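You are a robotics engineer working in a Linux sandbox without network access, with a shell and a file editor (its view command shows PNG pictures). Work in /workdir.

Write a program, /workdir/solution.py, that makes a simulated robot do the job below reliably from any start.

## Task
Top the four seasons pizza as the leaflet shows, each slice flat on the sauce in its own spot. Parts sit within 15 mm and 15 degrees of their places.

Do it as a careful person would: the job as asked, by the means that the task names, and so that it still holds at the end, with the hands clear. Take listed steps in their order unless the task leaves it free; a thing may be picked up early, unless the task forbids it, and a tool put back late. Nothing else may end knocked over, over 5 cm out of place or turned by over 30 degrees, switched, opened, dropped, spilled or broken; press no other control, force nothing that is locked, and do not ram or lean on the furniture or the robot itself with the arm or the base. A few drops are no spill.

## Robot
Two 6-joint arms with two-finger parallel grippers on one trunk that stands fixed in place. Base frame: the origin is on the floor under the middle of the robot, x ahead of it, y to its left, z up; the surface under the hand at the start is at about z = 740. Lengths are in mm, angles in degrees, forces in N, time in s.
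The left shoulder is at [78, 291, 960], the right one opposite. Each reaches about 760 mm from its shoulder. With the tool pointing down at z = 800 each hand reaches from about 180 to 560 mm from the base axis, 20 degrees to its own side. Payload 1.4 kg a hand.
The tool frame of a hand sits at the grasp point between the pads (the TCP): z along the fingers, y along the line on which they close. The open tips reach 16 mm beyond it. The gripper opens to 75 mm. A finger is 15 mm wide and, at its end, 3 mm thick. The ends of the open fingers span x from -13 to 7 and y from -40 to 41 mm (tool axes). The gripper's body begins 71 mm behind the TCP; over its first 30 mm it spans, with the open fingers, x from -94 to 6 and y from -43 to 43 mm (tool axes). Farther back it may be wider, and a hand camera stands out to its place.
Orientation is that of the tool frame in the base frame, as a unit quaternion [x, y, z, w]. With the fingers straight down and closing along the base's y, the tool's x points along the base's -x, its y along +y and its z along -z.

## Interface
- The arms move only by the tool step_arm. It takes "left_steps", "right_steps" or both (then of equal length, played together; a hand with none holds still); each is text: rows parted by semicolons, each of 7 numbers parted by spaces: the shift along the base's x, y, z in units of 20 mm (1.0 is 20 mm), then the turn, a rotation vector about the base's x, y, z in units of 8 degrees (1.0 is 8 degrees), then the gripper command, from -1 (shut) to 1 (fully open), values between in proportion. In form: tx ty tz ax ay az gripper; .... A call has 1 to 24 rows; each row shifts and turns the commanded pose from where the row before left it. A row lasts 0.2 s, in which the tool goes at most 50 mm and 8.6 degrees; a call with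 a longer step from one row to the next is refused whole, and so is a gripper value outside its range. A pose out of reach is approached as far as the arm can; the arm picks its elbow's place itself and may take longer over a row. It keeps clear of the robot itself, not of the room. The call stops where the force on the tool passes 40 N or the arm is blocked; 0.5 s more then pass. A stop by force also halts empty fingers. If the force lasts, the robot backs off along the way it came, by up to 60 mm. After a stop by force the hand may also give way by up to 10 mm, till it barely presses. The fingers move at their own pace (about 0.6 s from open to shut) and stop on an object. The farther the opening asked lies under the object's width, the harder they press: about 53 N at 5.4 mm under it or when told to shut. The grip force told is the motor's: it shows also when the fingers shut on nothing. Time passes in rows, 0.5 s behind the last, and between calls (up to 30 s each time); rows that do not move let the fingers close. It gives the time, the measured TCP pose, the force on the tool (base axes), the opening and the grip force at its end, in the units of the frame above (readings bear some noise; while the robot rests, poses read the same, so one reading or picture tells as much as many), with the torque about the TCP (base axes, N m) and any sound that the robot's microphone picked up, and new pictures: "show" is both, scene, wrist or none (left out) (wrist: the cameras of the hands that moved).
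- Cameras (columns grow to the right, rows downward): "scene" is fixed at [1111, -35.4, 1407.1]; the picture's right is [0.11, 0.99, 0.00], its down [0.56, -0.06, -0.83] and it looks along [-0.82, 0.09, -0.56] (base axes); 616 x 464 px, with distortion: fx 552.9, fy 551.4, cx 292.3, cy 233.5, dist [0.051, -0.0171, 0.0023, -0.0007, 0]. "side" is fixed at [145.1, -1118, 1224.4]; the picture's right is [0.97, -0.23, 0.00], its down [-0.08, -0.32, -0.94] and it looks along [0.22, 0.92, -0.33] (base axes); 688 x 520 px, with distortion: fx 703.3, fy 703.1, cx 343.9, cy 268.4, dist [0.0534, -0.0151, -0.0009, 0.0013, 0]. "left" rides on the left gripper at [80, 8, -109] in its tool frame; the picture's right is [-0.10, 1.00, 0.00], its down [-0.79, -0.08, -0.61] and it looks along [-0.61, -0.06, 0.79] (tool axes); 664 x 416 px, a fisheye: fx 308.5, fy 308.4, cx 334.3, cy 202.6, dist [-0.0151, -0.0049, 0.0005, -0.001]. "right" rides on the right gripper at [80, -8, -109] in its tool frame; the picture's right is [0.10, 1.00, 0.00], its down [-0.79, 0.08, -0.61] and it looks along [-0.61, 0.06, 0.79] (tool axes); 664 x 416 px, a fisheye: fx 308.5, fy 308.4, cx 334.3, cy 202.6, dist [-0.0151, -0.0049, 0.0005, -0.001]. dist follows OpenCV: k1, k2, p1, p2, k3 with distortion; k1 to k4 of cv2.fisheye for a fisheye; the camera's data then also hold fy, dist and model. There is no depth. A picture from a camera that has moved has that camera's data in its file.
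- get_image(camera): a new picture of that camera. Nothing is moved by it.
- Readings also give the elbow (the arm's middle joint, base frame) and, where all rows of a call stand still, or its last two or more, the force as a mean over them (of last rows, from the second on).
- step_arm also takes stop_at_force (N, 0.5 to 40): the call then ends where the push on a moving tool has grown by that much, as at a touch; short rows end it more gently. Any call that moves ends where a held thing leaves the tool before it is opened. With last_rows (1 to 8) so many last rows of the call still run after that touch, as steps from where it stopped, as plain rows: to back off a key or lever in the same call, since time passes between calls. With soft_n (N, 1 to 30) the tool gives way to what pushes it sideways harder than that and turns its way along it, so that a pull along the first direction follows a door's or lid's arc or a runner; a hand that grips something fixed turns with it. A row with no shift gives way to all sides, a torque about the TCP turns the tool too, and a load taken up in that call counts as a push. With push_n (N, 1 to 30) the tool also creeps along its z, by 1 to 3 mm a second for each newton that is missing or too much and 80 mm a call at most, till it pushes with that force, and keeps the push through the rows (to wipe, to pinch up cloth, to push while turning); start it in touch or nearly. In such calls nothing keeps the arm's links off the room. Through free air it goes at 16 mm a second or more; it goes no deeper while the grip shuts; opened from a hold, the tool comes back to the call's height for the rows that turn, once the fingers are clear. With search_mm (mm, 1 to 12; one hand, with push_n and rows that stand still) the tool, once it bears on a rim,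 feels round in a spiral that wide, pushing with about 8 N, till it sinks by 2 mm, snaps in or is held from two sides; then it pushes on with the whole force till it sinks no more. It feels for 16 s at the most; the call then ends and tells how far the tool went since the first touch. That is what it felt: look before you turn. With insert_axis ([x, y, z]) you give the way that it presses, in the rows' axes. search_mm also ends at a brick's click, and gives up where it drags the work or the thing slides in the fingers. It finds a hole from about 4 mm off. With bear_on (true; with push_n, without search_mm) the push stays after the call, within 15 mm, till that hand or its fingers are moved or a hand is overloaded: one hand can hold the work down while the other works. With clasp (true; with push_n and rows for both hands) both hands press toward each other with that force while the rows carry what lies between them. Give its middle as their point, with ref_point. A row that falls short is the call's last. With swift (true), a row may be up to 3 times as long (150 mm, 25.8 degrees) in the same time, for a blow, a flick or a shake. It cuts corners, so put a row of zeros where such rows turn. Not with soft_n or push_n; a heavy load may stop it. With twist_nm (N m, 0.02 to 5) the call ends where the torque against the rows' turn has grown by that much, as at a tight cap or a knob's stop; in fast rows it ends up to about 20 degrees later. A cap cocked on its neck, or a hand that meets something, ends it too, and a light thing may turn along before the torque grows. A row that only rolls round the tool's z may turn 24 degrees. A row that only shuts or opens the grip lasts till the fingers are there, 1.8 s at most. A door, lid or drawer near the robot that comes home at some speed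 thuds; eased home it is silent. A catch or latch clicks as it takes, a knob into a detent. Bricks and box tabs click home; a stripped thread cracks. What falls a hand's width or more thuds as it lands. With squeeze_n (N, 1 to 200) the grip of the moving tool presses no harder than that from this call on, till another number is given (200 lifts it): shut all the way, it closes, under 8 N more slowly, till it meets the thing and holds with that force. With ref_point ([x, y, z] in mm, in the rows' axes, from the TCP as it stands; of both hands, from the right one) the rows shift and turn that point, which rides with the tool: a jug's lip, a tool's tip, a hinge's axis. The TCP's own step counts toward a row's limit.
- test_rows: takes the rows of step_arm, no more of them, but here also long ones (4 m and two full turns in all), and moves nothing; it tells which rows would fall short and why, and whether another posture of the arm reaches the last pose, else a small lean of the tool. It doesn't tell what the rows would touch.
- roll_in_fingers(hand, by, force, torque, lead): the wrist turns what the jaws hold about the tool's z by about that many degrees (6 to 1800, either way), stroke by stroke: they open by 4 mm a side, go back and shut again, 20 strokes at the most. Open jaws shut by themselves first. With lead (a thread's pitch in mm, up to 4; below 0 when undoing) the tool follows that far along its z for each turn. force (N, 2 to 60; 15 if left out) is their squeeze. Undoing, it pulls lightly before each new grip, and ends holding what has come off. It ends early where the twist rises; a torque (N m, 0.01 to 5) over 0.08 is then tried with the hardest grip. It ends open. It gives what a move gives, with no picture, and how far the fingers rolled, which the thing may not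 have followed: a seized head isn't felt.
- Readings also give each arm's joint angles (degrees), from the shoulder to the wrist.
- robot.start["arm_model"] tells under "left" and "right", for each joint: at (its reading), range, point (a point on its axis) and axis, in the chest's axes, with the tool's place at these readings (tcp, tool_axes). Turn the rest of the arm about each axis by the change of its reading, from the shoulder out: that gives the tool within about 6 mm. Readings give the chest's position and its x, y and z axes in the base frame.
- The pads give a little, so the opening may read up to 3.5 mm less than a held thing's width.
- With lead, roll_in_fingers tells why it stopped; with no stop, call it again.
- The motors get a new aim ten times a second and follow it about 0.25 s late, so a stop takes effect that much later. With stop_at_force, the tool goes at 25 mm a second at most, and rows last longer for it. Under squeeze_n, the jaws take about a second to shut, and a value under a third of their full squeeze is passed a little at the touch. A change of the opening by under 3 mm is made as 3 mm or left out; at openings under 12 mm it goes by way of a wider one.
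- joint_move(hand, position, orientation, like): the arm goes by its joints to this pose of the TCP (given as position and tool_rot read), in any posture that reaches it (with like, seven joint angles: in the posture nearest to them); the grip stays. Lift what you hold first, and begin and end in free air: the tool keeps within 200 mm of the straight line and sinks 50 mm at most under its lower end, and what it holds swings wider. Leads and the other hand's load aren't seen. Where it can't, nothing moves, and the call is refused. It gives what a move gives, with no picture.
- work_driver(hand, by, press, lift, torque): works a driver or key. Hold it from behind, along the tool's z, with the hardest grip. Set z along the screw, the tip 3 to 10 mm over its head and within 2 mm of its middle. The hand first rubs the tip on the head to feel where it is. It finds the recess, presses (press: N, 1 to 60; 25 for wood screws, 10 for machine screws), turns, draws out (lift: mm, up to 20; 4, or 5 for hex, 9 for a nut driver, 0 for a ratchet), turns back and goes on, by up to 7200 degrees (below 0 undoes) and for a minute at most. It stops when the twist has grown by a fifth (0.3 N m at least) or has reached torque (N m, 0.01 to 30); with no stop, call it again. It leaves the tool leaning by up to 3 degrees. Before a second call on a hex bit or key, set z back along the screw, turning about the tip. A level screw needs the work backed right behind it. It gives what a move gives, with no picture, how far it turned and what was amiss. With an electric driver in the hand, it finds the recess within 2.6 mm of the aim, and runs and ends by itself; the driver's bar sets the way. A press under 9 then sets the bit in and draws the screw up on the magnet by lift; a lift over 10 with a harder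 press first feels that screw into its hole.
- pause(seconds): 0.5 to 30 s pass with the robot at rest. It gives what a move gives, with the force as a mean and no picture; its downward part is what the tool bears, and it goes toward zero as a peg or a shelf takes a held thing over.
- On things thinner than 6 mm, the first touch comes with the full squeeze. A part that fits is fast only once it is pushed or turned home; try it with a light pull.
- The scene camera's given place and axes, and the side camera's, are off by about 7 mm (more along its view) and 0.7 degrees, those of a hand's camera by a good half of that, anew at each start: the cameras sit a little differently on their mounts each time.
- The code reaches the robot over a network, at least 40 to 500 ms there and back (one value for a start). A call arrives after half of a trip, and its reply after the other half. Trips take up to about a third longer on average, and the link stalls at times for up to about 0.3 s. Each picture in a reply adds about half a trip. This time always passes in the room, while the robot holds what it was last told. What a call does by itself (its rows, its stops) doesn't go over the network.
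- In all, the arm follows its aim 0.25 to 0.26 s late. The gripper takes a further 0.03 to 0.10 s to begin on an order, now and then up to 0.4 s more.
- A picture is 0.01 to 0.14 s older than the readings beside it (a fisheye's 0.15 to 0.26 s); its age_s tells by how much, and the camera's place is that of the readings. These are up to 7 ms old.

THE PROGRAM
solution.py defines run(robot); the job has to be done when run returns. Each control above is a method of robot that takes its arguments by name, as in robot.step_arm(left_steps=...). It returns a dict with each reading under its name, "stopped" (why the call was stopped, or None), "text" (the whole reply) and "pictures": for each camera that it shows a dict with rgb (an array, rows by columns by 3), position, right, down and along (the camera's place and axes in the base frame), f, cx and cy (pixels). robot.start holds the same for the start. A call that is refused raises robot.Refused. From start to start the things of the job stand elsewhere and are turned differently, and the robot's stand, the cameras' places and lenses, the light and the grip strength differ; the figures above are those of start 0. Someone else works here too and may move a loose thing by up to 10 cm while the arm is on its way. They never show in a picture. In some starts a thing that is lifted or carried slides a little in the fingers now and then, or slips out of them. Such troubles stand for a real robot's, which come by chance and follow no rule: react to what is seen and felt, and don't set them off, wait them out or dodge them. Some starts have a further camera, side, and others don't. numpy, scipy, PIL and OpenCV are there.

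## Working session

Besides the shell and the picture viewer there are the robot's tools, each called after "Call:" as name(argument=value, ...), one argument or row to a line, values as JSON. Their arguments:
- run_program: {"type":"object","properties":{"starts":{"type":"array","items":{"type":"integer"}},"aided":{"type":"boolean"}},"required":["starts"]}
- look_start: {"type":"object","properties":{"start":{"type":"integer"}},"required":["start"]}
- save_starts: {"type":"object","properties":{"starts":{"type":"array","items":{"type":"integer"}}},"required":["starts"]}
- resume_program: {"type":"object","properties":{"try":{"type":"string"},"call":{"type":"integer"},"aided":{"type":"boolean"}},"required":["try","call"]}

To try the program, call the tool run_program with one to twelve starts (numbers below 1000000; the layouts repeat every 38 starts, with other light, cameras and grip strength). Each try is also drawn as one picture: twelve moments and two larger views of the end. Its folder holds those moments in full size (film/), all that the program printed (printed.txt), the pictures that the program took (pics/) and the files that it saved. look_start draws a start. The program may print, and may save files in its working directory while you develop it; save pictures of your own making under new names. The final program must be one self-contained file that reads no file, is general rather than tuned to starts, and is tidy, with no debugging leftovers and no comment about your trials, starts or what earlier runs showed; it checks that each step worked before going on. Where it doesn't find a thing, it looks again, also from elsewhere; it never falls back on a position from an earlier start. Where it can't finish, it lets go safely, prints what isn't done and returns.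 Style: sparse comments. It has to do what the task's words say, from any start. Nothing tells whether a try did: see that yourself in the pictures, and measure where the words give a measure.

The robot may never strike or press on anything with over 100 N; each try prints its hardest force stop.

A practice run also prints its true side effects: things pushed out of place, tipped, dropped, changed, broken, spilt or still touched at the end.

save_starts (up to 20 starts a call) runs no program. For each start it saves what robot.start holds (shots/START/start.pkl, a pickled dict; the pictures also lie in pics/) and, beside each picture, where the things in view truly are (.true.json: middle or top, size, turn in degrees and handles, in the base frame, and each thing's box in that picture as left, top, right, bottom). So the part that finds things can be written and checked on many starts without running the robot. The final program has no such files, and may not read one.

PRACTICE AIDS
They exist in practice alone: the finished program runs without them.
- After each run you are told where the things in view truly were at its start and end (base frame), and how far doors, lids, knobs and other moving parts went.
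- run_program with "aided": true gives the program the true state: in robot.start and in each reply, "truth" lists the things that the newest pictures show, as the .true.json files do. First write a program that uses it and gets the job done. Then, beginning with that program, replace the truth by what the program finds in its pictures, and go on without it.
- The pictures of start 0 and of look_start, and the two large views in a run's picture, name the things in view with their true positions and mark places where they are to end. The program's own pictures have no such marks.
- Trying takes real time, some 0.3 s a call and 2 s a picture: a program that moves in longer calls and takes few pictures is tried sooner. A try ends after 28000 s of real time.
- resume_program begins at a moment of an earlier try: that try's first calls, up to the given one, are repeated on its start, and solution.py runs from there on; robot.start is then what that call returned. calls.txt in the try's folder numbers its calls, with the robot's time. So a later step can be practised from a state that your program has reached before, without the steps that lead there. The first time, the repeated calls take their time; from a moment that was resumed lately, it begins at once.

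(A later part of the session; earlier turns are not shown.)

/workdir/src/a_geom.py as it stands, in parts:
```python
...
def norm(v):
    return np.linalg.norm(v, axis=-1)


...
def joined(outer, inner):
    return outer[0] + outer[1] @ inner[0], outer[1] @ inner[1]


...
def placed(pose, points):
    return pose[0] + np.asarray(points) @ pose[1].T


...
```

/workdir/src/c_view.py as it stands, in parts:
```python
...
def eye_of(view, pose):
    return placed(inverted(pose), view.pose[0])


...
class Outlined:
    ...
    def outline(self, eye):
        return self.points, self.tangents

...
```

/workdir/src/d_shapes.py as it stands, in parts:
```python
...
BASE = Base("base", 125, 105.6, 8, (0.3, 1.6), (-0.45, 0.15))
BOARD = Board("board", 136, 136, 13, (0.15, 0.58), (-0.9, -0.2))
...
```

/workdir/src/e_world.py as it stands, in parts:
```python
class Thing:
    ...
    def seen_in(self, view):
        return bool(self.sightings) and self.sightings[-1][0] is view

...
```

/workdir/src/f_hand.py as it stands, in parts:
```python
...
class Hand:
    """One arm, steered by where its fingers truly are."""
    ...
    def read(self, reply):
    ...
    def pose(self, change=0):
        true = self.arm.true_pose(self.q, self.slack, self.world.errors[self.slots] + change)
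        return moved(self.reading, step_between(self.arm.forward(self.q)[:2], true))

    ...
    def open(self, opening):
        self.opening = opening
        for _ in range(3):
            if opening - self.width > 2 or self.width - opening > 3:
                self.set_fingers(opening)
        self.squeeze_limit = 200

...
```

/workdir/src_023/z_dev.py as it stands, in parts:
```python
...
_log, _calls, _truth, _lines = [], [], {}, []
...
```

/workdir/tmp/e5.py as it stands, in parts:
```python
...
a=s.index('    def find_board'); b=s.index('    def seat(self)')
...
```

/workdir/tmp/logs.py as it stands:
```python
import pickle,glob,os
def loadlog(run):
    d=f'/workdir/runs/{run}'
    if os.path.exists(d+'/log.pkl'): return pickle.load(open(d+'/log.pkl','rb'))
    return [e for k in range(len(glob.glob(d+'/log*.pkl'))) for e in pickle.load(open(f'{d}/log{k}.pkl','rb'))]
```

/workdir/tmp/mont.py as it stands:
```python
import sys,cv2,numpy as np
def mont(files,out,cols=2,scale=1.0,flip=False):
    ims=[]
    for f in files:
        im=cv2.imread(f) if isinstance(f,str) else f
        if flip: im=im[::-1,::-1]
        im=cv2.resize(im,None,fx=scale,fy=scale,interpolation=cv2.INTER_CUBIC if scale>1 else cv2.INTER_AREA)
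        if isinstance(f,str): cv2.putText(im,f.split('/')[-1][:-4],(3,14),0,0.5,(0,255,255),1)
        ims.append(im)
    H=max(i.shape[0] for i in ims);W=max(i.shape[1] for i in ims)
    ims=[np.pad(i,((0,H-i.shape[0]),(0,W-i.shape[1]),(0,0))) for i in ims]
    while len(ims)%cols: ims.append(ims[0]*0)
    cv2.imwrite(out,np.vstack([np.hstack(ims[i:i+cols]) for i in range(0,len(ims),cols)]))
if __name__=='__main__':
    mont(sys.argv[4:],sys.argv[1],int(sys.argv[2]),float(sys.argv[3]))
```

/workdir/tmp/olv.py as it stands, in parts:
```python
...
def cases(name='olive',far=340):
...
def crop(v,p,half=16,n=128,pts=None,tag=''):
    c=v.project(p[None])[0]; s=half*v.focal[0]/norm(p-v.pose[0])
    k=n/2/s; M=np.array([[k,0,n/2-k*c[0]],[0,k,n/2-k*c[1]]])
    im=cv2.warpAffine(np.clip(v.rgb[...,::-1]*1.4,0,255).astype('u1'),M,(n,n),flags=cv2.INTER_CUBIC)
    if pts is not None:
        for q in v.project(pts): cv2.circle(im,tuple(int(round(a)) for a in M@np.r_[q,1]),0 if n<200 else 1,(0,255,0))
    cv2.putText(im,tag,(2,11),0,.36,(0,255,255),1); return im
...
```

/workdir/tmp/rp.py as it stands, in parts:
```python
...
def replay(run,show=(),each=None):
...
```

```bash
cd /workdir; cat src/e_world.py src/z_dev.py
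```

```text
class Thing:
    def __init__(self, shape, pose):
        self.shape, self.pose = shape, pose
        self.sightings, self.misses, self.failed_yaws = [], 0, []

    def seen_in(self, view):
        return bool(self.sightings) and self.sightings[-1][0] is view

    @property
    def xy(self):
        return self.pose[0][:2]

    @property
    def yaw(self):
        return bearing(self.pose[1][:, 0])

    @property
    def floor(self):
        return self.pose[0][2] - self.shape.height

    def distance(self, xy):
        return self.shape.distance(turned(xy - self.xy, -self.yaw))

    def hull(self):
        rim = self.shape.footprint
        return placed(self.pose, np.vstack([lifted(rim, self.shape.rise), lifted(rim, -self.shape.height)]))

    def room_to_rims(self, xy, view, middle):
        """How far points are from straight edges near the thing, such as a tray's rim."""
        blind = view.free.copy()
        cv2.fillConvexPoly(blind, cv2.convexHull(view.project(self.hull() - self.pose[0] + middle)
                                                 .round().astype(np.int32)), 0)
        angles, offsets = np.arange(0, 360, 3), np.arange(self.shape.radius - 3, self.shape.radius + 25)
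        grid = (polar(offsets, angles[:, None])[:, :, None]
                + polar(np.arange(-45, 46, 3), angles[:, None] + 90)[:, None])
        ray = middle - view.pose[0]
        foot = middle - ray / ray[2] * (middle[2] - self.pose[0][2])
        pixels = view.project(lifted(foot[:2] + grid, self.floor + 5))
        light, seen = tints(view.sample(pixels))[2], view.sample(pixels, cv2.erode(blind, np.ones((7, 7)))) > 0
        seen = seen[:, 2:] & seen[:, :-2]
        steps = np.clip(light[:, 2:] - light[:, :-2], -0.2, 0.2) * seen
        rows, columns = np.nonzero(abs(steps.sum(-1)) > 0.075 * np.maximum(seen.sum(-1), 20))
        return np.min(offsets[columns + 1] - (xy - self.xy) @ polar(1, angles[rows]).T, axis=-1, initial=30)


class World:
    """One Kalman filter over both arms' errors and the poses of all things on the table."""

    def __init__(self):
        self.errors = np.tile(Arm.ERROR_MEAN, 2)
        self.doubt = np.diag(np.tile(Arm.ERROR_SPREAD, 2) ** 2)
        self.things, self.laid = [], []

    def all_of(self, shape):
        return [thing for thing in self.things if thing.shape is shape]

    @property
    def base(self):
        return next(iter(self.all_of(BASE)), None)

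    def slices(self):
        return [thing for thing in self.things if not isinstance(thing.shape, Wide)]

    def toppings(self):
        """The slices that lie on the base."""
        return [thing for thing in self.slices()
                if self.base and norm(thing.xy - self.base.xy) < BASE.radius and thing.floor > BOARD_TOP]

    def room(self, xy, z, without=None):
        """How far points at height z are from the things that reach above them."""
        tall = [thing for thing in self.things if thing is not without and thing.pose[0][2] + thing.shape.rise > z]
        return np.min([np.full(xy.shape[:-1], 30.0)] + [thing.distance(xy) for thing in tall], axis=0)

    def slots(self, thing):
        return len(self.errors) + 6 * self.things.index(thing) + np.arange(6)

    def add(self, thing, spread, carrier=None):
        grown = np.eye(len(self.doubt) + 6, len(self.doubt))
        if carrier:
            grown[-6:, self.slots(carrier)] = carry(thing.pose[0] - carrier.pose[0])
        self.doubt = grown @ self.doubt @ grown.T
        self.things.append(thing)
        self.loosen(thing, spread)

    def lay(self, shape, pose):
        self.add(Thing(shape, pose), [2.5, 2.5, 0.5, 0.7, 0.7, 4], self.base)

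    def forget(self, thing):
        slots = self.slots(thing)
        self.doubt = np.delete(np.delete(self.doubt, slots, 0), slots, 1)
        self.things.remove(thing)

    def forget_base(self):
        """Drops the base, keeping in mind how the toppings lie on it."""
        if self.base:
            self.laid = [(thing.shape, joined(inverted(self.base.pose), thing.pose)) for thing in self.toppings()]
            for thing in self.toppings() + [self.base]:
                self.forget(thing)

    def restore_toppings(self):
        if self.base:
            for thing in self.slices():
                if norm(thing.xy - self.base.xy) < BASE.radius + 10:
                    self.forget(thing)
            for shape, pose in self.laid:
                self.lay(shape, joined(self.base.pose, pose))

    def loosen(self, thing, spread):
        self.doubt[self.slots(thing), self.slots(thing)] += np.square(spread)

    def drift(self, hand, degrees):
        """What is left of an arm's error belongs to its posture, and fades as that changes."""
        kept, slots = 0.98 * np.exp(-degrees / 25), hand.slots[-6:]
        self.errors[slots] *= kept
        self.doubt[slots] *= kept
        self.doubt[:, slots] *= kept
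        self.doubt[slots, slots] += (1 - kept ** 2) * Arm.ERROR_SPREAD[-6:] ** 2

    def sensitivity(self, hand, thing):
        """How the thing's pose, as the camera sees it, changes with the filter's state."""
        H = np.zeros((6, len(self.doubt)))
        H[:, self.slots(thing)] = np.eye(6)
        H[:, hand.slots] = -carry(thing.pose[0] - hand.view.pose[0]) @ hand.camera_slopes
        return H

    def absorb(self, hand, thing, fit):
        """Takes in a sighting, unless it is too far from what was expected."""
        values, axes = np.linalg.eigh(fit.information)
        axes, values = axes.T[values > 2e-3], values[values > 2e-3]
        miss = axes @ step_between(thing.pose, fit.pose) - axes @ fit.pull / values
        noise = np.diag(1 / values) + axes @ thing.shape.bias(hand.view, fit.pose) @ axes.T
        H = axes @ self.sensitivity(hand, thing)
        S = H @ self.doubt @ H.T + noise
        if miss @ np.linalg.solve(S, miss) > 22:
            return False
        gain = np.linalg.solve(S, H @ self.doubt).T
        self.doubt -= gain @ S @ gain.T
        step = gain @ miss
        self.errors += step[:len(self.errors)]
        for other in self.things:
            other.pose = moved(other.pose, step[self.slots(other)])
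        thing.sightings, thing.misses = thing.sightings[-2:] + [(hand.view, fit.pose)], 0
        hand.view.pose = joined(hand.pose(), hand.mount)
        return True

    def levels(self, shape, xy):
        """The heights at which a face may lie there, the likeliest first, with their spread and tilt."""
        if shape is BASE:
            return [(SAUCE + 0.3, 0.8, 0.7), (SAUCE, 5, 4)]
        if shape is BOARD:
            return [(BOARD_TOP, 0.5, 0.2)]
        top, base = shape.height, self.base
        if base and norm(xy - base.xy) < BASE.face:
            return [(SAUCE - SINK + top, 0.6, 0.7), (SAUCE + top + 6, 4, 12)]
        flat = (TABLE + 2 + top, 2.5, 0.7) if shape is TOMATO else (TRAY + top, 1.0, 0.7)
        return [flat, (BOARD_TOP + top, 8, 12)]

    def admit(self, hand, thing, fit):
        ray = fit.pose[0] - hand.view.pose[0]
        near = norm(ray) < 260 or thing.shape is BASE
        for z, spread, tilt in self.levels(thing.shape, fit.pose[0][:2])[:1 + near]:
            thing.pose = (hand.view.pose[0] + ray * (z - hand.view.pose[0][2]) / ray[2],
                          spin(UP * np.radians(bearing(fit.pose[1][:, 0]))))
            self.add(thing, [30, 30, spread, tilt, tilt, 30])
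            if self.absorb(hand, thing, fit) and thing.floor > TABLE - 4:
                return True
            self.forget(thing)
        return False

    def doubt_about(self, hand, thing):
        H = self.sensitivity(hand, thing)[:3]
        return np.sqrt(np.trace(H @ self.doubt @ H.T))

    def sighting(self, hand, thing):
        """How much of a thing is in this picture, and its fit there if one is found."""
        view, shape = hand.view, thing.shape
        outline = placed(thing.pose, shape.outline(eye_of(view, thing.pose))[0])
        sight = view.shows(view.project(outline)).mean()
        if sight < shape.least_sight or norm(thing.pose[0] - view.pose[0]) > shape.sight_range:
            return 0, None
        doubt = self.doubt_about(hand, thing)
        fit = shape.measure(view, thing.pose) if doubt < 6 else None
        if not fit and (doubt < 10 or isinstance(shape, Wide)):  # else a slice may be mistaken for its neighbour
            span = 12 + 3 * doubt if isinstance(shape, Wide) else 24
            fit = next(shape.search(view, thing.xy, thing.pose[0][2], span, 2), None)
            fit = fit and (shape.measure(view, (fit.pose[0], thing.pose[1])) or fit)
        if fit and thing is not min(self.all_of(shape), key=lambda other: aside(view, fit.pose, other.pose)):
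            return sight, None
        return sight, fit

    def track_base(self, hand):
        base = self.base
        with hand.view.without(thing.hull() for thing in self.toppings()):
            sight, fit = self.sighting(hand, base)
            overhead = sight > 0.3 and norm(hand.view.pose[0][:2] - base.xy) < 190
            if fit and self.absorb(hand, base, fit) or not overhead:
                return
            if fit and norm(step_between(base.pose, fit.pose)) < 6:
                for thing in self.toppings() + [base]:
                    self.loosen(thing, [3, 3, 0.3, 0.3, 0.3, 2])
                if self.absorb(hand, base, fit):
                    return
            base.misses += 1
            if fit or base.misses > 1 or not BASE.looks_right(hand.view, base.pose):
                self.forget_base()

    def track(self, hand, thing):
        """Follows a slice. Only a clear, close look may tell that it has gone or lies otherwise."""
        sight, fit = self.sighting(hand, thing)
        distance = norm(thing.pose[0] - hand.view.pose[0])
        if fit and self.absorb(hand, thing, fit) or sight < 0.8 or distance > 320:
            return
        if not fit:
            trace = thing.shape.stands_out(hand.view, thing.pose)
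            thing.misses += distance < 230 and not (trace > 0.1 and thing in self.toppings())
            if trace < 0.04 and self.doubt_about(hand, thing) < 5 or thing.misses > bool(thing.sightings):
                self.forget(thing)
        elif distance < 230:
            self.loosen(thing, [6, 6, 0, 0, 0, 10])
            if not self.absorb(hand, thing, fit):
                self.forget(thing)
                self.admit(hand, thing, fit)

    def discover(self, hand, shape, count):
        """Looks over the whole picture for things of a kind, till `count` of them are known."""
        view, base = hand.view, self.base
        ahead = view.pose[0][:2] + 160 * unit(view.pose[1][:2, 2])
        areas = [(ahead, TRAY + shape.height, 380)]
        if shape is BASE:
            areas = [(ahead, SAUCE, 300)]
        elif shape is BOARD:
            areas = [(base.xy, BOARD_TOP, 170)]
        elif base:
            areas.append((base.xy, SAUCE + shape.height, BASE.radius))
        for middle, z, span in areas:
            if len(self.all_of(shape)) >= count:
                return
            for fit in shape.search(view, middle, z, span, count + 6):
                place = fit.pose[0]
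                taken = any(aside(view, fit.pose, thing.pose) < 1.2 * shape.face + 2 * self.doubt_about(hand, thing)
                            for thing in self.all_of(shape))
                on_table = (WORK_AREA[0] < place[:2]).all() and (place[:2] < WORK_AREA[1]).all()
                plain = (fit.sight > shape.least_sight + 0.2 and fit.support > shape.least_support + 0.15
                         and norm(place - view.pose[0]) < shape.sight_range)
                if on_table and plain and not taken and len(self.all_of(shape)) < count:
                    self.admit(hand, Thing(shape, fit.pose), fit)

    def observe(self, hand):
        for thing in self.things:
            self.loosen(thing, [0.1, 0.1, 0.03, 0.02, 0.02, 0.05])
        view = hand.view
        if self.base:
            self.track_base(hand)
        if not self.base and hand.reading[0][2] > SAUCE + 65:  # from closer, too little of it shows
            self.discover(hand, BASE, 1)
            self.restore_toppings()
        for thing in sorted(self.slices(), key=lambda thing: norm(thing.pose[0] - view.pose[0])):
            self.track(hand, thing)
        if not self.base:
            return
        for shape, places in LEAFLET:
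            self.discover(hand, shape, len(places) - (hand.held is not None and hand.held.shape is shape))
        with view.without([self.base.hull()]):
            for board in self.all_of(BOARD):
                fit = self.sighting(hand, board)[1]
                if fit and not self.absorb(hand, board, fit) and fit.sight > board.shape.least_sight + 0.2:
                    self.forget(board)
            self.discover(hand, BOARD, 1)


# ---- development harness (not in the final program)
import pickle, traceback, functools, time as _time
_run = run
_log, _calls, _truth, _lines = [], [], {}, []
def _say(*a):
    _lines.append(' '.join(str(x) for x in a))
class _Proxy:
    def __init__(s, r):
        s._r, s.Refused = r, r.Refused
        s.start = s._note('start', {}, r.start)
    def _note(s, name, kw, reply):
        _log.append((name, kw, reply)); _calls.append(_time.time())
        if reply.get('stopped'): _say('   STOP', len(_log) - 1, reply['stopped'][:400])
        if 'out of reach' in reply.get('text', ''): _say('   REACH', len(_log) - 1, [(k, v) for k, v in reply.items() if 'reach' in k])
        return {k: v for k, v in reply.items() if k != 'truth'}
    def __getattr__(s, name):
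        return lambda **kw: s._note(name, kw, getattr(s._r, name)(**kw))
def _fmt(x):
    if isinstance(x, dict): return ''
    if isinstance(x, Hand): return x.side[0].upper()
    if isinstance(x, Thing): return x.shape.name[:4] + str(np.round(x.pose[0]).astype(int).tolist())
    if isinstance(x, Spot): return 'spot' + str(np.round(x.offset).astype(int).tolist())
    if isinstance(x, Grip): return 'g%d' % x.turn
    if isinstance(x, (np.ndarray, float)): return str(np.round(x, 1).tolist()).replace(' ', '')
    if isinstance(x, (list, tuple)): return '(' + ' '.join(map(_fmt, x)) + ')'
    return getattr(x, 'name', None) or ('f' if callable(x) else str(x))
def _trace(cls, name, extra=None):
    f = getattr(cls, name)
    def g(s, *a, **k):
        n, args = len(_log), _fmt(a); out = f(s, *a, **k)
        _say(n, '%.0fs' % next((r['time'] for _, _, r in _log[::-1] if 'time' in r), 0), name, args, '->', _fmt(out), extra(s, *a) if extra else '', '+%d' % (len(_log) - n))
        return out
    setattr(cls, name, g)
def _errs(hand, *a):
    T = _log and _log[-1][2].get("truth") or []; out = []; w = hand.world
    for t in w.things + ([hand.held] if hand.held else []):
        if not t.seen_in(hand.view):
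            if t.misses or t is hand.held: out.append(t.shape.name[:3] + '-miss')
            continue
        c = [x for x in T if t.shape.name in x['name']]
        if not c: out.append(t.shape.name[:3]); continue
        x = min(c, key=lambda x: norm(t.xy - x['centre'][:2])); d = t.xy - x['centre'][:2]
        z = t.pose[0][2] - (x['foot_top_z'][1] - 9 * (t.shape is BASE))
        out.append('%s%s(%.0f,%.0f,%.0f%s)' % ('H' * (t is hand.held), t.shape.name[:3], *d, z, ',%.0f' % wrap(t.yaw - x['yaw'] - 90 * (t.shape is MUSHROOM)) if t.shape in (BASE, MUSHROOM) else ''))
    return hand.side[0].upper() + ' ' + ' '.join(out)
for _n in ('stroke', 'seat_base', 'plan_transfer', 'pick', 'place', 'find_base', 'seat', 'landing'): _trace(Job, _n)
_trace(Hand, 'study', _errs); _trace(Hand, 'pinch', lambda h, *a: 'w%.1f F%.1f' % (h.width, h.squeeze)); _trace(Hand, 'shut'); _trace(Hand, 'set_fingers', lambda h, *a: 'w%.1f F%.1f' % (h.width, h.squeeze)); _trace(Hand, 'shift'); _trace(Hand, 'move', lambda h, *a: _fmt(h.miss()) + (' F%.1f' % h.squeeze if h.held else '')); _trace(World, 'forget_base'); _trace(Job, 'search', lambda j, *a: _fmt(j.spare(j.world.slices())) + _fmt(j.open_spots()[:1])); _trace(Job, 'find_board')
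def _verdict():
    T = next((r['truth'] for _, _, r in _log[::-1] if r.get('truth')), None)
    if not T: return 'no truth'
    b = [t for t in T if t['name'] == 'pizza base']
    if not b: return 'no base'
    b = b[0]; out = []; worst = 0
    for shape, places in LEAFLET:
        c = [t for t in T if shape.name in t['name']]
        for p in places:
            xy = b['centre'][:2] + turned(polar(*p), b['yaw'] + 90)
            t = min(c, key=lambda t: norm(xy - t['centre'][:2]), default=None)
            if t is None: out.append('none'); worst = 99; continue
            d = norm(xy - t['centre'][:2]); dz = t['foot_top_z'][0] - 760; a = wrap(t['yaw'] - b['yaw']) * (shape is MUSHROOM)
            out.append('%.0f' % d + ('z%d' % dz if abs(dz) > 1 else '') + ('t%d' % t['tilt'] if t['tilt'] > 2 else '') + ('/%d' % a if shape is MUSHROOM else ''))
            worst = max(worst, d, abs(a), t['tilt'], 5 * abs(dz))
    return ('OK ' if worst < 15 else 'FAIL ') + ' '.join(out) + ' yaw %d' % b['yaw']
def run(robot):
    t0 = _time.time(); p = _Proxy(robot)
    try: _run(p)
    except Exception: _say(traceback.format_exc()); print(traceback.format_exc()[-600:])
    finally:
        if 'truth' in robot.start: p.get_image(camera='scene')
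        print(_verdict(), 'calls', len(_log), 'pics', sum(n == 'get_image' for n, _, _ in _log), 'real %.0f' % (_time.time() - t0))
        open('trace.txt', 'w').write('\n'.join(_lines) + '\n' + _verdict() + '\n')
        [pickle.dump(_log[k:k + 150], open('log%d.pkl' % (k // 150), 'wb')) for k in range(0, len(_log), 150)]; pickle.dump(_calls, open('times.pkl', 'wb'))
```

```bash
cd /workdir; cat tmp/dump.py tmp/sub.py tmp/tv.sh tmp/rel.py; ls tmp/*.pkl; grep -h "study" runs/024_start37/trace.txt | grep -o "^[0-9]* \|H[a-z]*([^)]*)" | paste -sd' ' | grep -o "[0-9]* *H[a-z]*([^)]*)" | paste -sd' '; echo; grep -h "study" runs/024_start30/trace.txt | grep -o "^[0-9]* \|H[a-z]*([^)]*)" | paste -sd' ' | grep -o "[0-9]* *H[a-z]*([^)]*)" | paste -sd' '
```

```text
"""dump.py RUN... : views with guesses for true things -> tmp/views_RUN.pkl"""
import sys; sys.path.insert(0,'tmp')
exec(open('tmp/rp.py').read().split("if __name__")[0])
for run in sys.argv[1:]:
    out=[]
    def each(i,h,r):
        T=r.get('truth') or []; d=[]
        for t in h.world.things:
            if t.seen_in(h.view) and t.shape not in (BASE,BOARD):
                c=[x for x in T if t.shape.name in x['name']]
                if c:
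                    x=min(c,key=lambda x:norm(t.xy-x['centre'][:2])); d.append((norm(t.pose[0]-h.view.pose[0]),t.pose[0]-np.r_[x['centre'][:2],x['foot_top_z'][1]]))
        if not d: return
        d=np.median([b for a,b in sorted(d,key=lambda a:a[0])[:5]],axis=0)
        out.append(dict(i=i,side=h.side,pose=h.view.pose,gains=h.gains,tool=h.pose(),width=h.width,off=d,held=h.held and (h.held.shape.name,joined(h.pose(),h.hold)),truth=T))
    replay(run,(),each); pickle.dump(out,open(f'tmp/views_{run}.pkl','wb')); print(run,len(out))
def sub(path, *pairs):
    s=open(path).read()
    for a,b in pairs:
        assert s.count(a)==1,(path,a,s.count(a))
        s=s.replace(a,b)
    open(path,'w').write(s)
#!/bin/sh
# tv.sh RUN from to [width]
grep -v " move \| shift \|set_fing\|landing\|plan_tr\| seat (" runs/$1/trace.txt | awk -v a=$2 -v b=$3 '{n=($1=="STOP"||$1=="REACH")?$2:$1} n>=a && n<=b' | sed 's/study () -> None //; s/ +0$//; s/ -> None//' | cut -c1-${4:-170}
"""rel.py RUN a b: true toppings in the leaflet frame, printed when changed"""
import sys; sys.path.insert(0,'tmp')
from logs import loadlog
exec(''.join(open(f'src/{f}.py').read() for f in('a_geom','b_arm','c_view','d_shapes')))
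L=loadlog(sys.argv[1]); last=None
for i in range(int(sys.argv[2]),min(int(sys.argv[3]),len(L))):
    T=L[i][2].get('truth') or []; b=[t for t in T if t['name']=='pizza base']
    if not b: continue
    b=b[0]; out=[]
    for shape,places in LEAFLET:
        c=[t for t in T if shape.name in t['name']]
        for p in places:
            if not c: continue
            R=[turned(np.subtract(t['centre'][:2],b['centre'][:2]),-b['yaw']-90)-polar(*p) for t in c]; k=np.argmin(norm(np.array(R))); t=c[k]
            out.append('%s%.0f,%.0f'%(shape.name[:2],*R[k])+('z%d'%(t['foot_top_z'][0]-760) if abs(t['foot_top_z'][0]-760)>1 else '')+('t%d'%t['tilt'] if t['tilt']>2 else '') if norm(R[k])<40 else '-')
    bo=[t['centre'][:2] for t in T if 'board' in t['name']]
    s='%s y%d t%d '%(np.int32(b['centre']).tolist(),b['yaw'],b['tilt'])+' '.join(out)
    if s!=last: print(i,s,bo)
    last=s
tmp/boards.pkl
tmp/crust.pkl
tmp/mounts.pkl
tmp/obs0.pkl
tmp/obs14.pkl
tmp/obs5.pkl
tmp/poses.pkl
tmp/views_017_start0.pkl
tmp/views_017_start4.pkl
tmp/views_018_start0.pkl
tmp/views_018_start5.pkl
tmp/views_020_start0.pkl
tmp/views_020_start5.pkl
tmp/views_021_start0.pkl
tmp/views_021_start5.pkl
tmp/views_023_start11.pkl
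tmp/views_023_start37.pkl
103  Hmoz(-0,-1,-1) 124  Htom(0,-2,1) 152  Htom(-1,-4,0) 172  Htom(-1,-1,-1) 193  Hmus(-0,-5,-2,-1) 248  Hmus(-2,-5,-1,1) 270  Hcou(3,5,-6) 292  Hcou(-1,2,-2) 323  Hcou(4,2,-4) 348  Holi(-2,-1,1) 374  Holi(-3,-2,1) 400  Holi(-1,-2,1) 430  Holi(-1,-1,-0)

44  Hmoz(2,0,-1) 63  Htom(-0,-1,1) 86  Htom(-0,-1,0) 113  Htom(1,-1,0) 210  Hcou(-1,-1,1) 234  Hcou(-1,1,-1) 256  Hcou(-0,-0,-0) 285  Holi(-3,-3,2) 307  Holi(-2,-1,0) 332  Holi(-1,-1,0) 350  Holi(-1,-1,1) 373  Holi(-3,-1,2) 470  Hmoz(-1,-1,1) 494  Htom(-2,-4,-0) 516  Htom(-1,-0,1) 538  Htom(-2,1,1) 558  Hmoz(-3,0,1) 600  Hmus(-1,-3,-0,-3) 621  Hcou(-1,0,1) 669  Hmus(0,-3,-1,-2) 689  Hmoz(-2,-0,0) 725  Holi(-2,0,1) 751  Hcou(-1,0,1) 780  Holi(-3,1,2) 806  Hcou(-3,1,1) 845  Holi(-3,-0,1)
```

```bash
cd /workdir; grep -h "study" runs/024_start37/trace.txt | grep "H" | cut -c1-260; tail -1 runs/024_start37/trace.txt; cat tmp/rp.py; sed -n 1,40p tmp/olv.py
```

```text
103 178s study () -> None R tom(1,-2,1) mus(-0,-2,0,-1) bas(-2,-3,0,-1) Hmoz(-0,-1,-1) +0
124 206s study () -> None L mus(-1,-3,0,0) mus(-1,-3,-0,-1) bas(-2,-3,0,-1) moz(-1,-2,1) Htom(0,-2,1) +0
152 242s study () -> None L boa(-2,-2,-0) bas(-2,-1,0,-0) moz(-2,-2,1) Htom(-1,-4,0) +0
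172 271s study () -> None L mus(-2,-3,0,1) mus(-1,-2,0,-0) bas(-2,-1,0,-0) moz(-2,-2,1) tom(-2,-2,1) tom(-2,-2,1) Htom(-1,-1,-1) +0
193 298s study () -> None L bas(-2,-1,0,-0) moz(-2,-2,1) tom(-2,-2,1) tom(-1,-2,1) Hmus(-0,-5,-2,-1) +0
248 370s study () -> None L bas(-2,-1,0,-0) moz(-1,-2,1) tom(-1,-2,1) tom(-1,-2,1) mus(-1,-2,1,0) Hmus(-2,-5,-1,1) +0
270 401s study () -> None R boa(-2,-1,-1) bas(-2,-1,0,-0) moz(-1,-1,1) tom(-1,-2,1) mus(-2,-2,1,-0) mus(-2,-2,1,-0) Hcou(3,5,-6) +0
292 429s study () -> None R boa(-2,-1,-1) bas(-2,-1,0,-0) moz(-1,-1,1) mus(-2,-2,1,-0) Hcou(-1,2,-2) +0
323 468s study () -> None R boa(-2,-1,-1) bas(-2,-1,0,-0) moz(-1,-2,1) tom(-1,-2,1) mus(-2,-2,1,0) cou(-2,-1,1) Hcou(4,2,-4) +0
348 499s study () -> None R bas(-2,-1,0,-0) moz(-1,-2,1) tom(-1,-2,1) tom(-1,-2,1) mus(-1,-1,1,1) mus(-2,-2,1,0) mus(-2,-2,0,0) cou(-1,-2,0) Holi(-2,-1,1) +0
374 533s study () -> None R bas(-2,-1,0,-0) moz(-1,-1,1) tom(-2,-2,1) tom(-1,-2,1) tom(-1,-1,1) mus(-1,-1,1,1) mus(-2,-2,0,0) oli(-2,-1,0) Holi(-3,-2,1) +0
400 568s study () -> None R bas(-2,-1,0,-0) moz(-1,-1,1) tom(-1,-2,1) tom(-1,-2,1) tom(-1,-1,1) mus(-1,-1,1,0) mus(-1,-2,1,0) mus(-2,-2,0,0) cou(-1,-2,0) oli(-2,-2,1) Holi(-1,-2,1) +0
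430 605s study () -> None R bas(-2,-2,0,-0) moz(-2,-1,1) tom(-2,-2,1) tom(-1,-1,1) mus(-1,-1,1,0) mus(-1,-2,1,0) mus(-2,-2,1,0) cou(-1,-2,0) cou(-2,-1,1) cou(-1,-1,-0) oli(-2,-2,1) Holi(-1,-1,-0) +0
OK 2 4 7 3 7/0 3/0 4/-1 8 5 9 0 2 1 2 yaw -87
"""perception replay: rp.py RUN [indices to draw...]"""
import sys,pickle,time; sys.path.insert(0,'tmp')
from mont import mont
exec(''.join(open(f'src/{f}.py').read() for f in('a_geom','b_arm','c_view','d_shapes','e_world','f_hand','g_job','z_dev')))
np.set_printoptions(linewidth=200,suppress=True,precision=2)
def draw(hand,tag,k=1):
    v=hand.view; im=cv2.resize(np.clip(v.rgb[...,::-1]*(.75+.45*v.free[...,None]),0,255).astype('u1'),None,fx=k,fy=k,interpolation=cv2.INTER_CUBIC)
    for t in hand.world.things+([hand.held] if hand.held else []):
        for p in v.project(placed(t.pose,t.shape.outline(eye_of(v,t.pose))[0]))[::1+(k<2)]: cv2.circle(im,tuple(int(x) for x in ((p+.5)*k)),0 if k<2 else 1,(0,255,0) if t.seen_in(v) else (255,0,255))
    cv2.putText(im,str(tag),(3,14),0,.5,(0,255,255),1); return im
def replay(run,show=(),each=None):
    L=__import__('logs').loadlog(run); _log.clear(); _lines.clear()
    class Rb: start=L[0][2]
    job=Job(Rb); H={h.side:h for h in job.hands}; ims=[]; _log.append(L[0])
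    for i,(name,kw,r) in list(enumerate(L))[1:]:
        _log.append((name,kw,r))
        if name=='step_arm':
            h=H['left' if 'left_steps' in kw else 'right']; h.read(r); w=job.world
            pad=placed(h.pose(),PAD)
            if h.squeeze>.9 and not h.held:
                c=[t for t in w.slices() if norm(t.pose[0]-pad)<20]
                if c: h.held=c[0]; h.w_held=h.width; h.hold=joined(inverted(h.pose()),c[0].pose); w.forget(c[0])
                elif h.width<22 and w.base: w.forget_base()
            elif h.held and h.squeeze<.4 and h.width>h.w_held+3:
                t=h.held; h.held=None; t.pose=joined(h.pose(),h.hold)
                if w.base and norm(t.xy-w.base.xy)<110: w.lay(t.shape,(lifted(t.xy,w.base.pose[0][2]-SINK+t.shape.height),spin(UP*np.radians(t.yaw))))
        elif name=='pause':
            n=L[i+1][1].get('camera') if i+1<len(L) else None
            if n in H: H[n].read(r)
        elif kw.get('camera') in H:
            h=H[kw['camera']]; h.study(r['pictures'][h.side])
            if i in show: ims.append(draw(h,i))
            if each: each(i,h,r)
    return job,ims
if __name__=='__main__':
    t0=time.time(); job,ims=replay(sys.argv[1],list(map(int,sys.argv[2:]))); print('\n'.join(_lines),time.time()-t0)
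    if ims: mont(ims,'tmp/a.png',2)
import sys,pickle,glob; sys.path.insert(0,'tmp')
from logs import loadlog
from mont import mont
exec(''.join(open(f'src/{f}.py').read() for f in('a_geom','b_arm','c_view','d_shapes')))
np.set_printoptions(linewidth=200,suppress=True,precision=2)
def cases(name='olive',far=340):
    for f in sorted(glob.glob('tmp/views_*.pkl')):
        run=f[10:-4]; L=loadlog(run)
        for e in pickle.load(open(f,'rb')):
            v=None
            for x in e['truth']:
                if name not in x['name']: continue
                p=np.r_[x['centre'][:2],x['foot_top_z'][1]]+e['off']
                if norm(p-e['pose'][0])>far: continue
                if v is None:
                    v=View(L[e['i']][2]['pictures'][e['side']],e['pose'],e['gains']); v.cover_gripper(e['tool'],e['width'])
                if v.shows(v.project(p+lifted(polar(8,np.arange(0,360,30)),0))).mean()<.6: continue
                yield run,e,v,x,p
def crop(v,p,half=16,n=128,pts=None,tag=''):
    c=v.project(p[None])[0]; s=half*v.focal[0]/norm(p-v.pose[0])
    k=n/2/s; M=np.array([[k,0,n/2-k*c[0]],[0,k,n/2-k*c[1]]])
    im=cv2.warpAffine(np.clip(v.rgb[...,::-1]*1.4,0,255).astype('u1'),M,(n,n),flags=cv2.INTER_CUBIC)
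    if pts is not None:
        for q in v.project(pts): cv2.circle(im,tuple(int(round(a)) for a in M@np.r_[q,1]),0 if n<200 else 1,(0,255,0))
    cv2.putText(im,tag,(2,11),0,.36,(0,255,255),1); return im
if __name__=='__main__':
    C=list(cases()); print(len(C))
    idx=np.random.RandomState(0).permutation(len(C))[:96]; idx=sorted(idx,key=lambda k:norm(C[k][4]-C[k][2].pose[0]))
    mont([crop(C[k][2],C[k][4],tag='%s %d %.0f'%(C[k][0][1:3]+'/'+C[k][0][9:],C[k][1]['i'],norm(C[k][4]-C[k][2].pose[0]))) for k in idx],'tmp/a.png',12)
```

```bash
cd /workdir; cat > tmp/hold1.py <<'EOF'
import sys; sys.path.insert(0,'tmp')
exec(open('tmp/rp.py').read().split("if __name__")[0])
from olv import crop
run=sys.argv[1]; idx=list(map(int,sys.argv[2:])); ims=[]; cases=[]
orig=Hand.check_hold
def ch(self,view,tool):
    i=len(_log)-1; pre=joined(tool,self.hold); free=view.free.copy()
    orig(self,view,tool)
    T=_log[-1][2]['truth']; t=self.held
    c=[x for x in T if t.shape.name in x['name']]
    if not c: return
    x=min(c,key=lambda x:norm(t.xy-x['centre'][:2]))
    cases.append(dict(run=run,i=i,pic=_log[-1][2]['pictures'][self.side],pose=view.pose,gains=self.gains,tool=tool,width=self.width,pre=pre,post=t.pose,name=t.shape.name,x=x,side=self.side))
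    if i in idx:
        pts=placed(t.pose,t.shape.outline(eye_of(view,t.pose))[0])
        ims.append(crop(view,pre[0],30,400,pts,str(i)))
Hand.check_hold=ch
def each(i,h,r):
    if cases and cases[-1]['i']==i:
        T=r['truth']; d=[]
        for t in h.world.things:
            if t.seen_in(h.view) and t.shape is not BOARD:
                c=[x for x in T if t.shape.name in x['name']]
                if c:
                    x=min(c,key=lambda x:norm(t.xy-x['centre'][:2])); d.append(t.pose[0]-np.r_[x['centre'][:2],x['foot_top_z'][1]-9*(t.shape is BASE)])
        cases[-1]['off']=np.median(d,axis=0) if d else None
        cases[-1]['tool_after']=h.pose()
replay(run,(),each)
pickle.dump(cases,open(f'tmp/holds_{run}.pkl','wb'))
if ims: mont(ims,'tmp/a.png',3)
EOF
python3 tmp/hold1.py 024_start37 193 248 270 292 323 152 & python3 tmp/hold1.py 024_start30; wait; ls runs/019_start4 runs/022_start7 runs/023_start11 | head -60
```

```text
runs/019_start4:
calls.txt
film.png
printed.txt
solution.py
times.pkl
trace.txt

runs/022_start7:
calls.txt
film.png
printed.txt
solution.py
times.pkl
trace.txt

runs/023_start11:
calls.txt
film
film.png
log0.pkl
log1.pkl
log2.pkl
log3.pkl
pics
printed.txt
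solution.py
times.pkl
trace.txt
```

View /workdir/tmp/a.png

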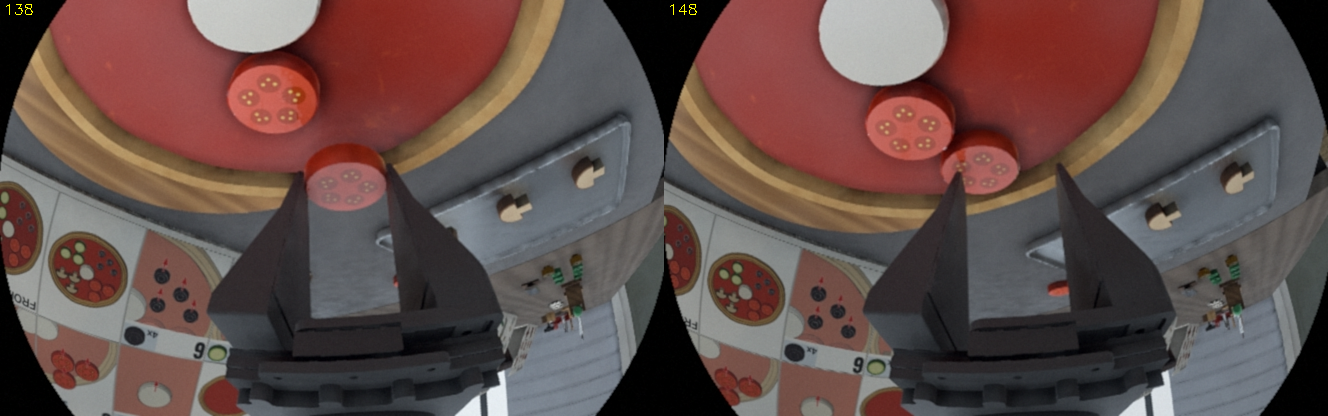

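```bash
cd /workdir; python3 tmp/hold1.py 024_start37 192 247 269 291 322 151 & (python3 tmp/hold1.py 023_start11; python3 tmp/hold1.py 023_start37); wait; ls -la tmp/holds* tmp/a.png
```

```text
-rw-r--r-- 1 agent agent  1106129 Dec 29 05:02 tmp/a.png
-rw-r--r-- 1 agent agent 13284299 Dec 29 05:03 tmp/holds_023_start11.pkl
-rw-r--r-- 1 agent agent  2491058 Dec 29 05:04 tmp/holds_023_start37.pkl
-rw-r--r-- 1 agent agent 26568304 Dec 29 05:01 tmp/holds_024_start30.pkl
-rw-r--r-- 1 agent agent 11623850 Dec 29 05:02 tmp/holds_024_start37.pkl
```

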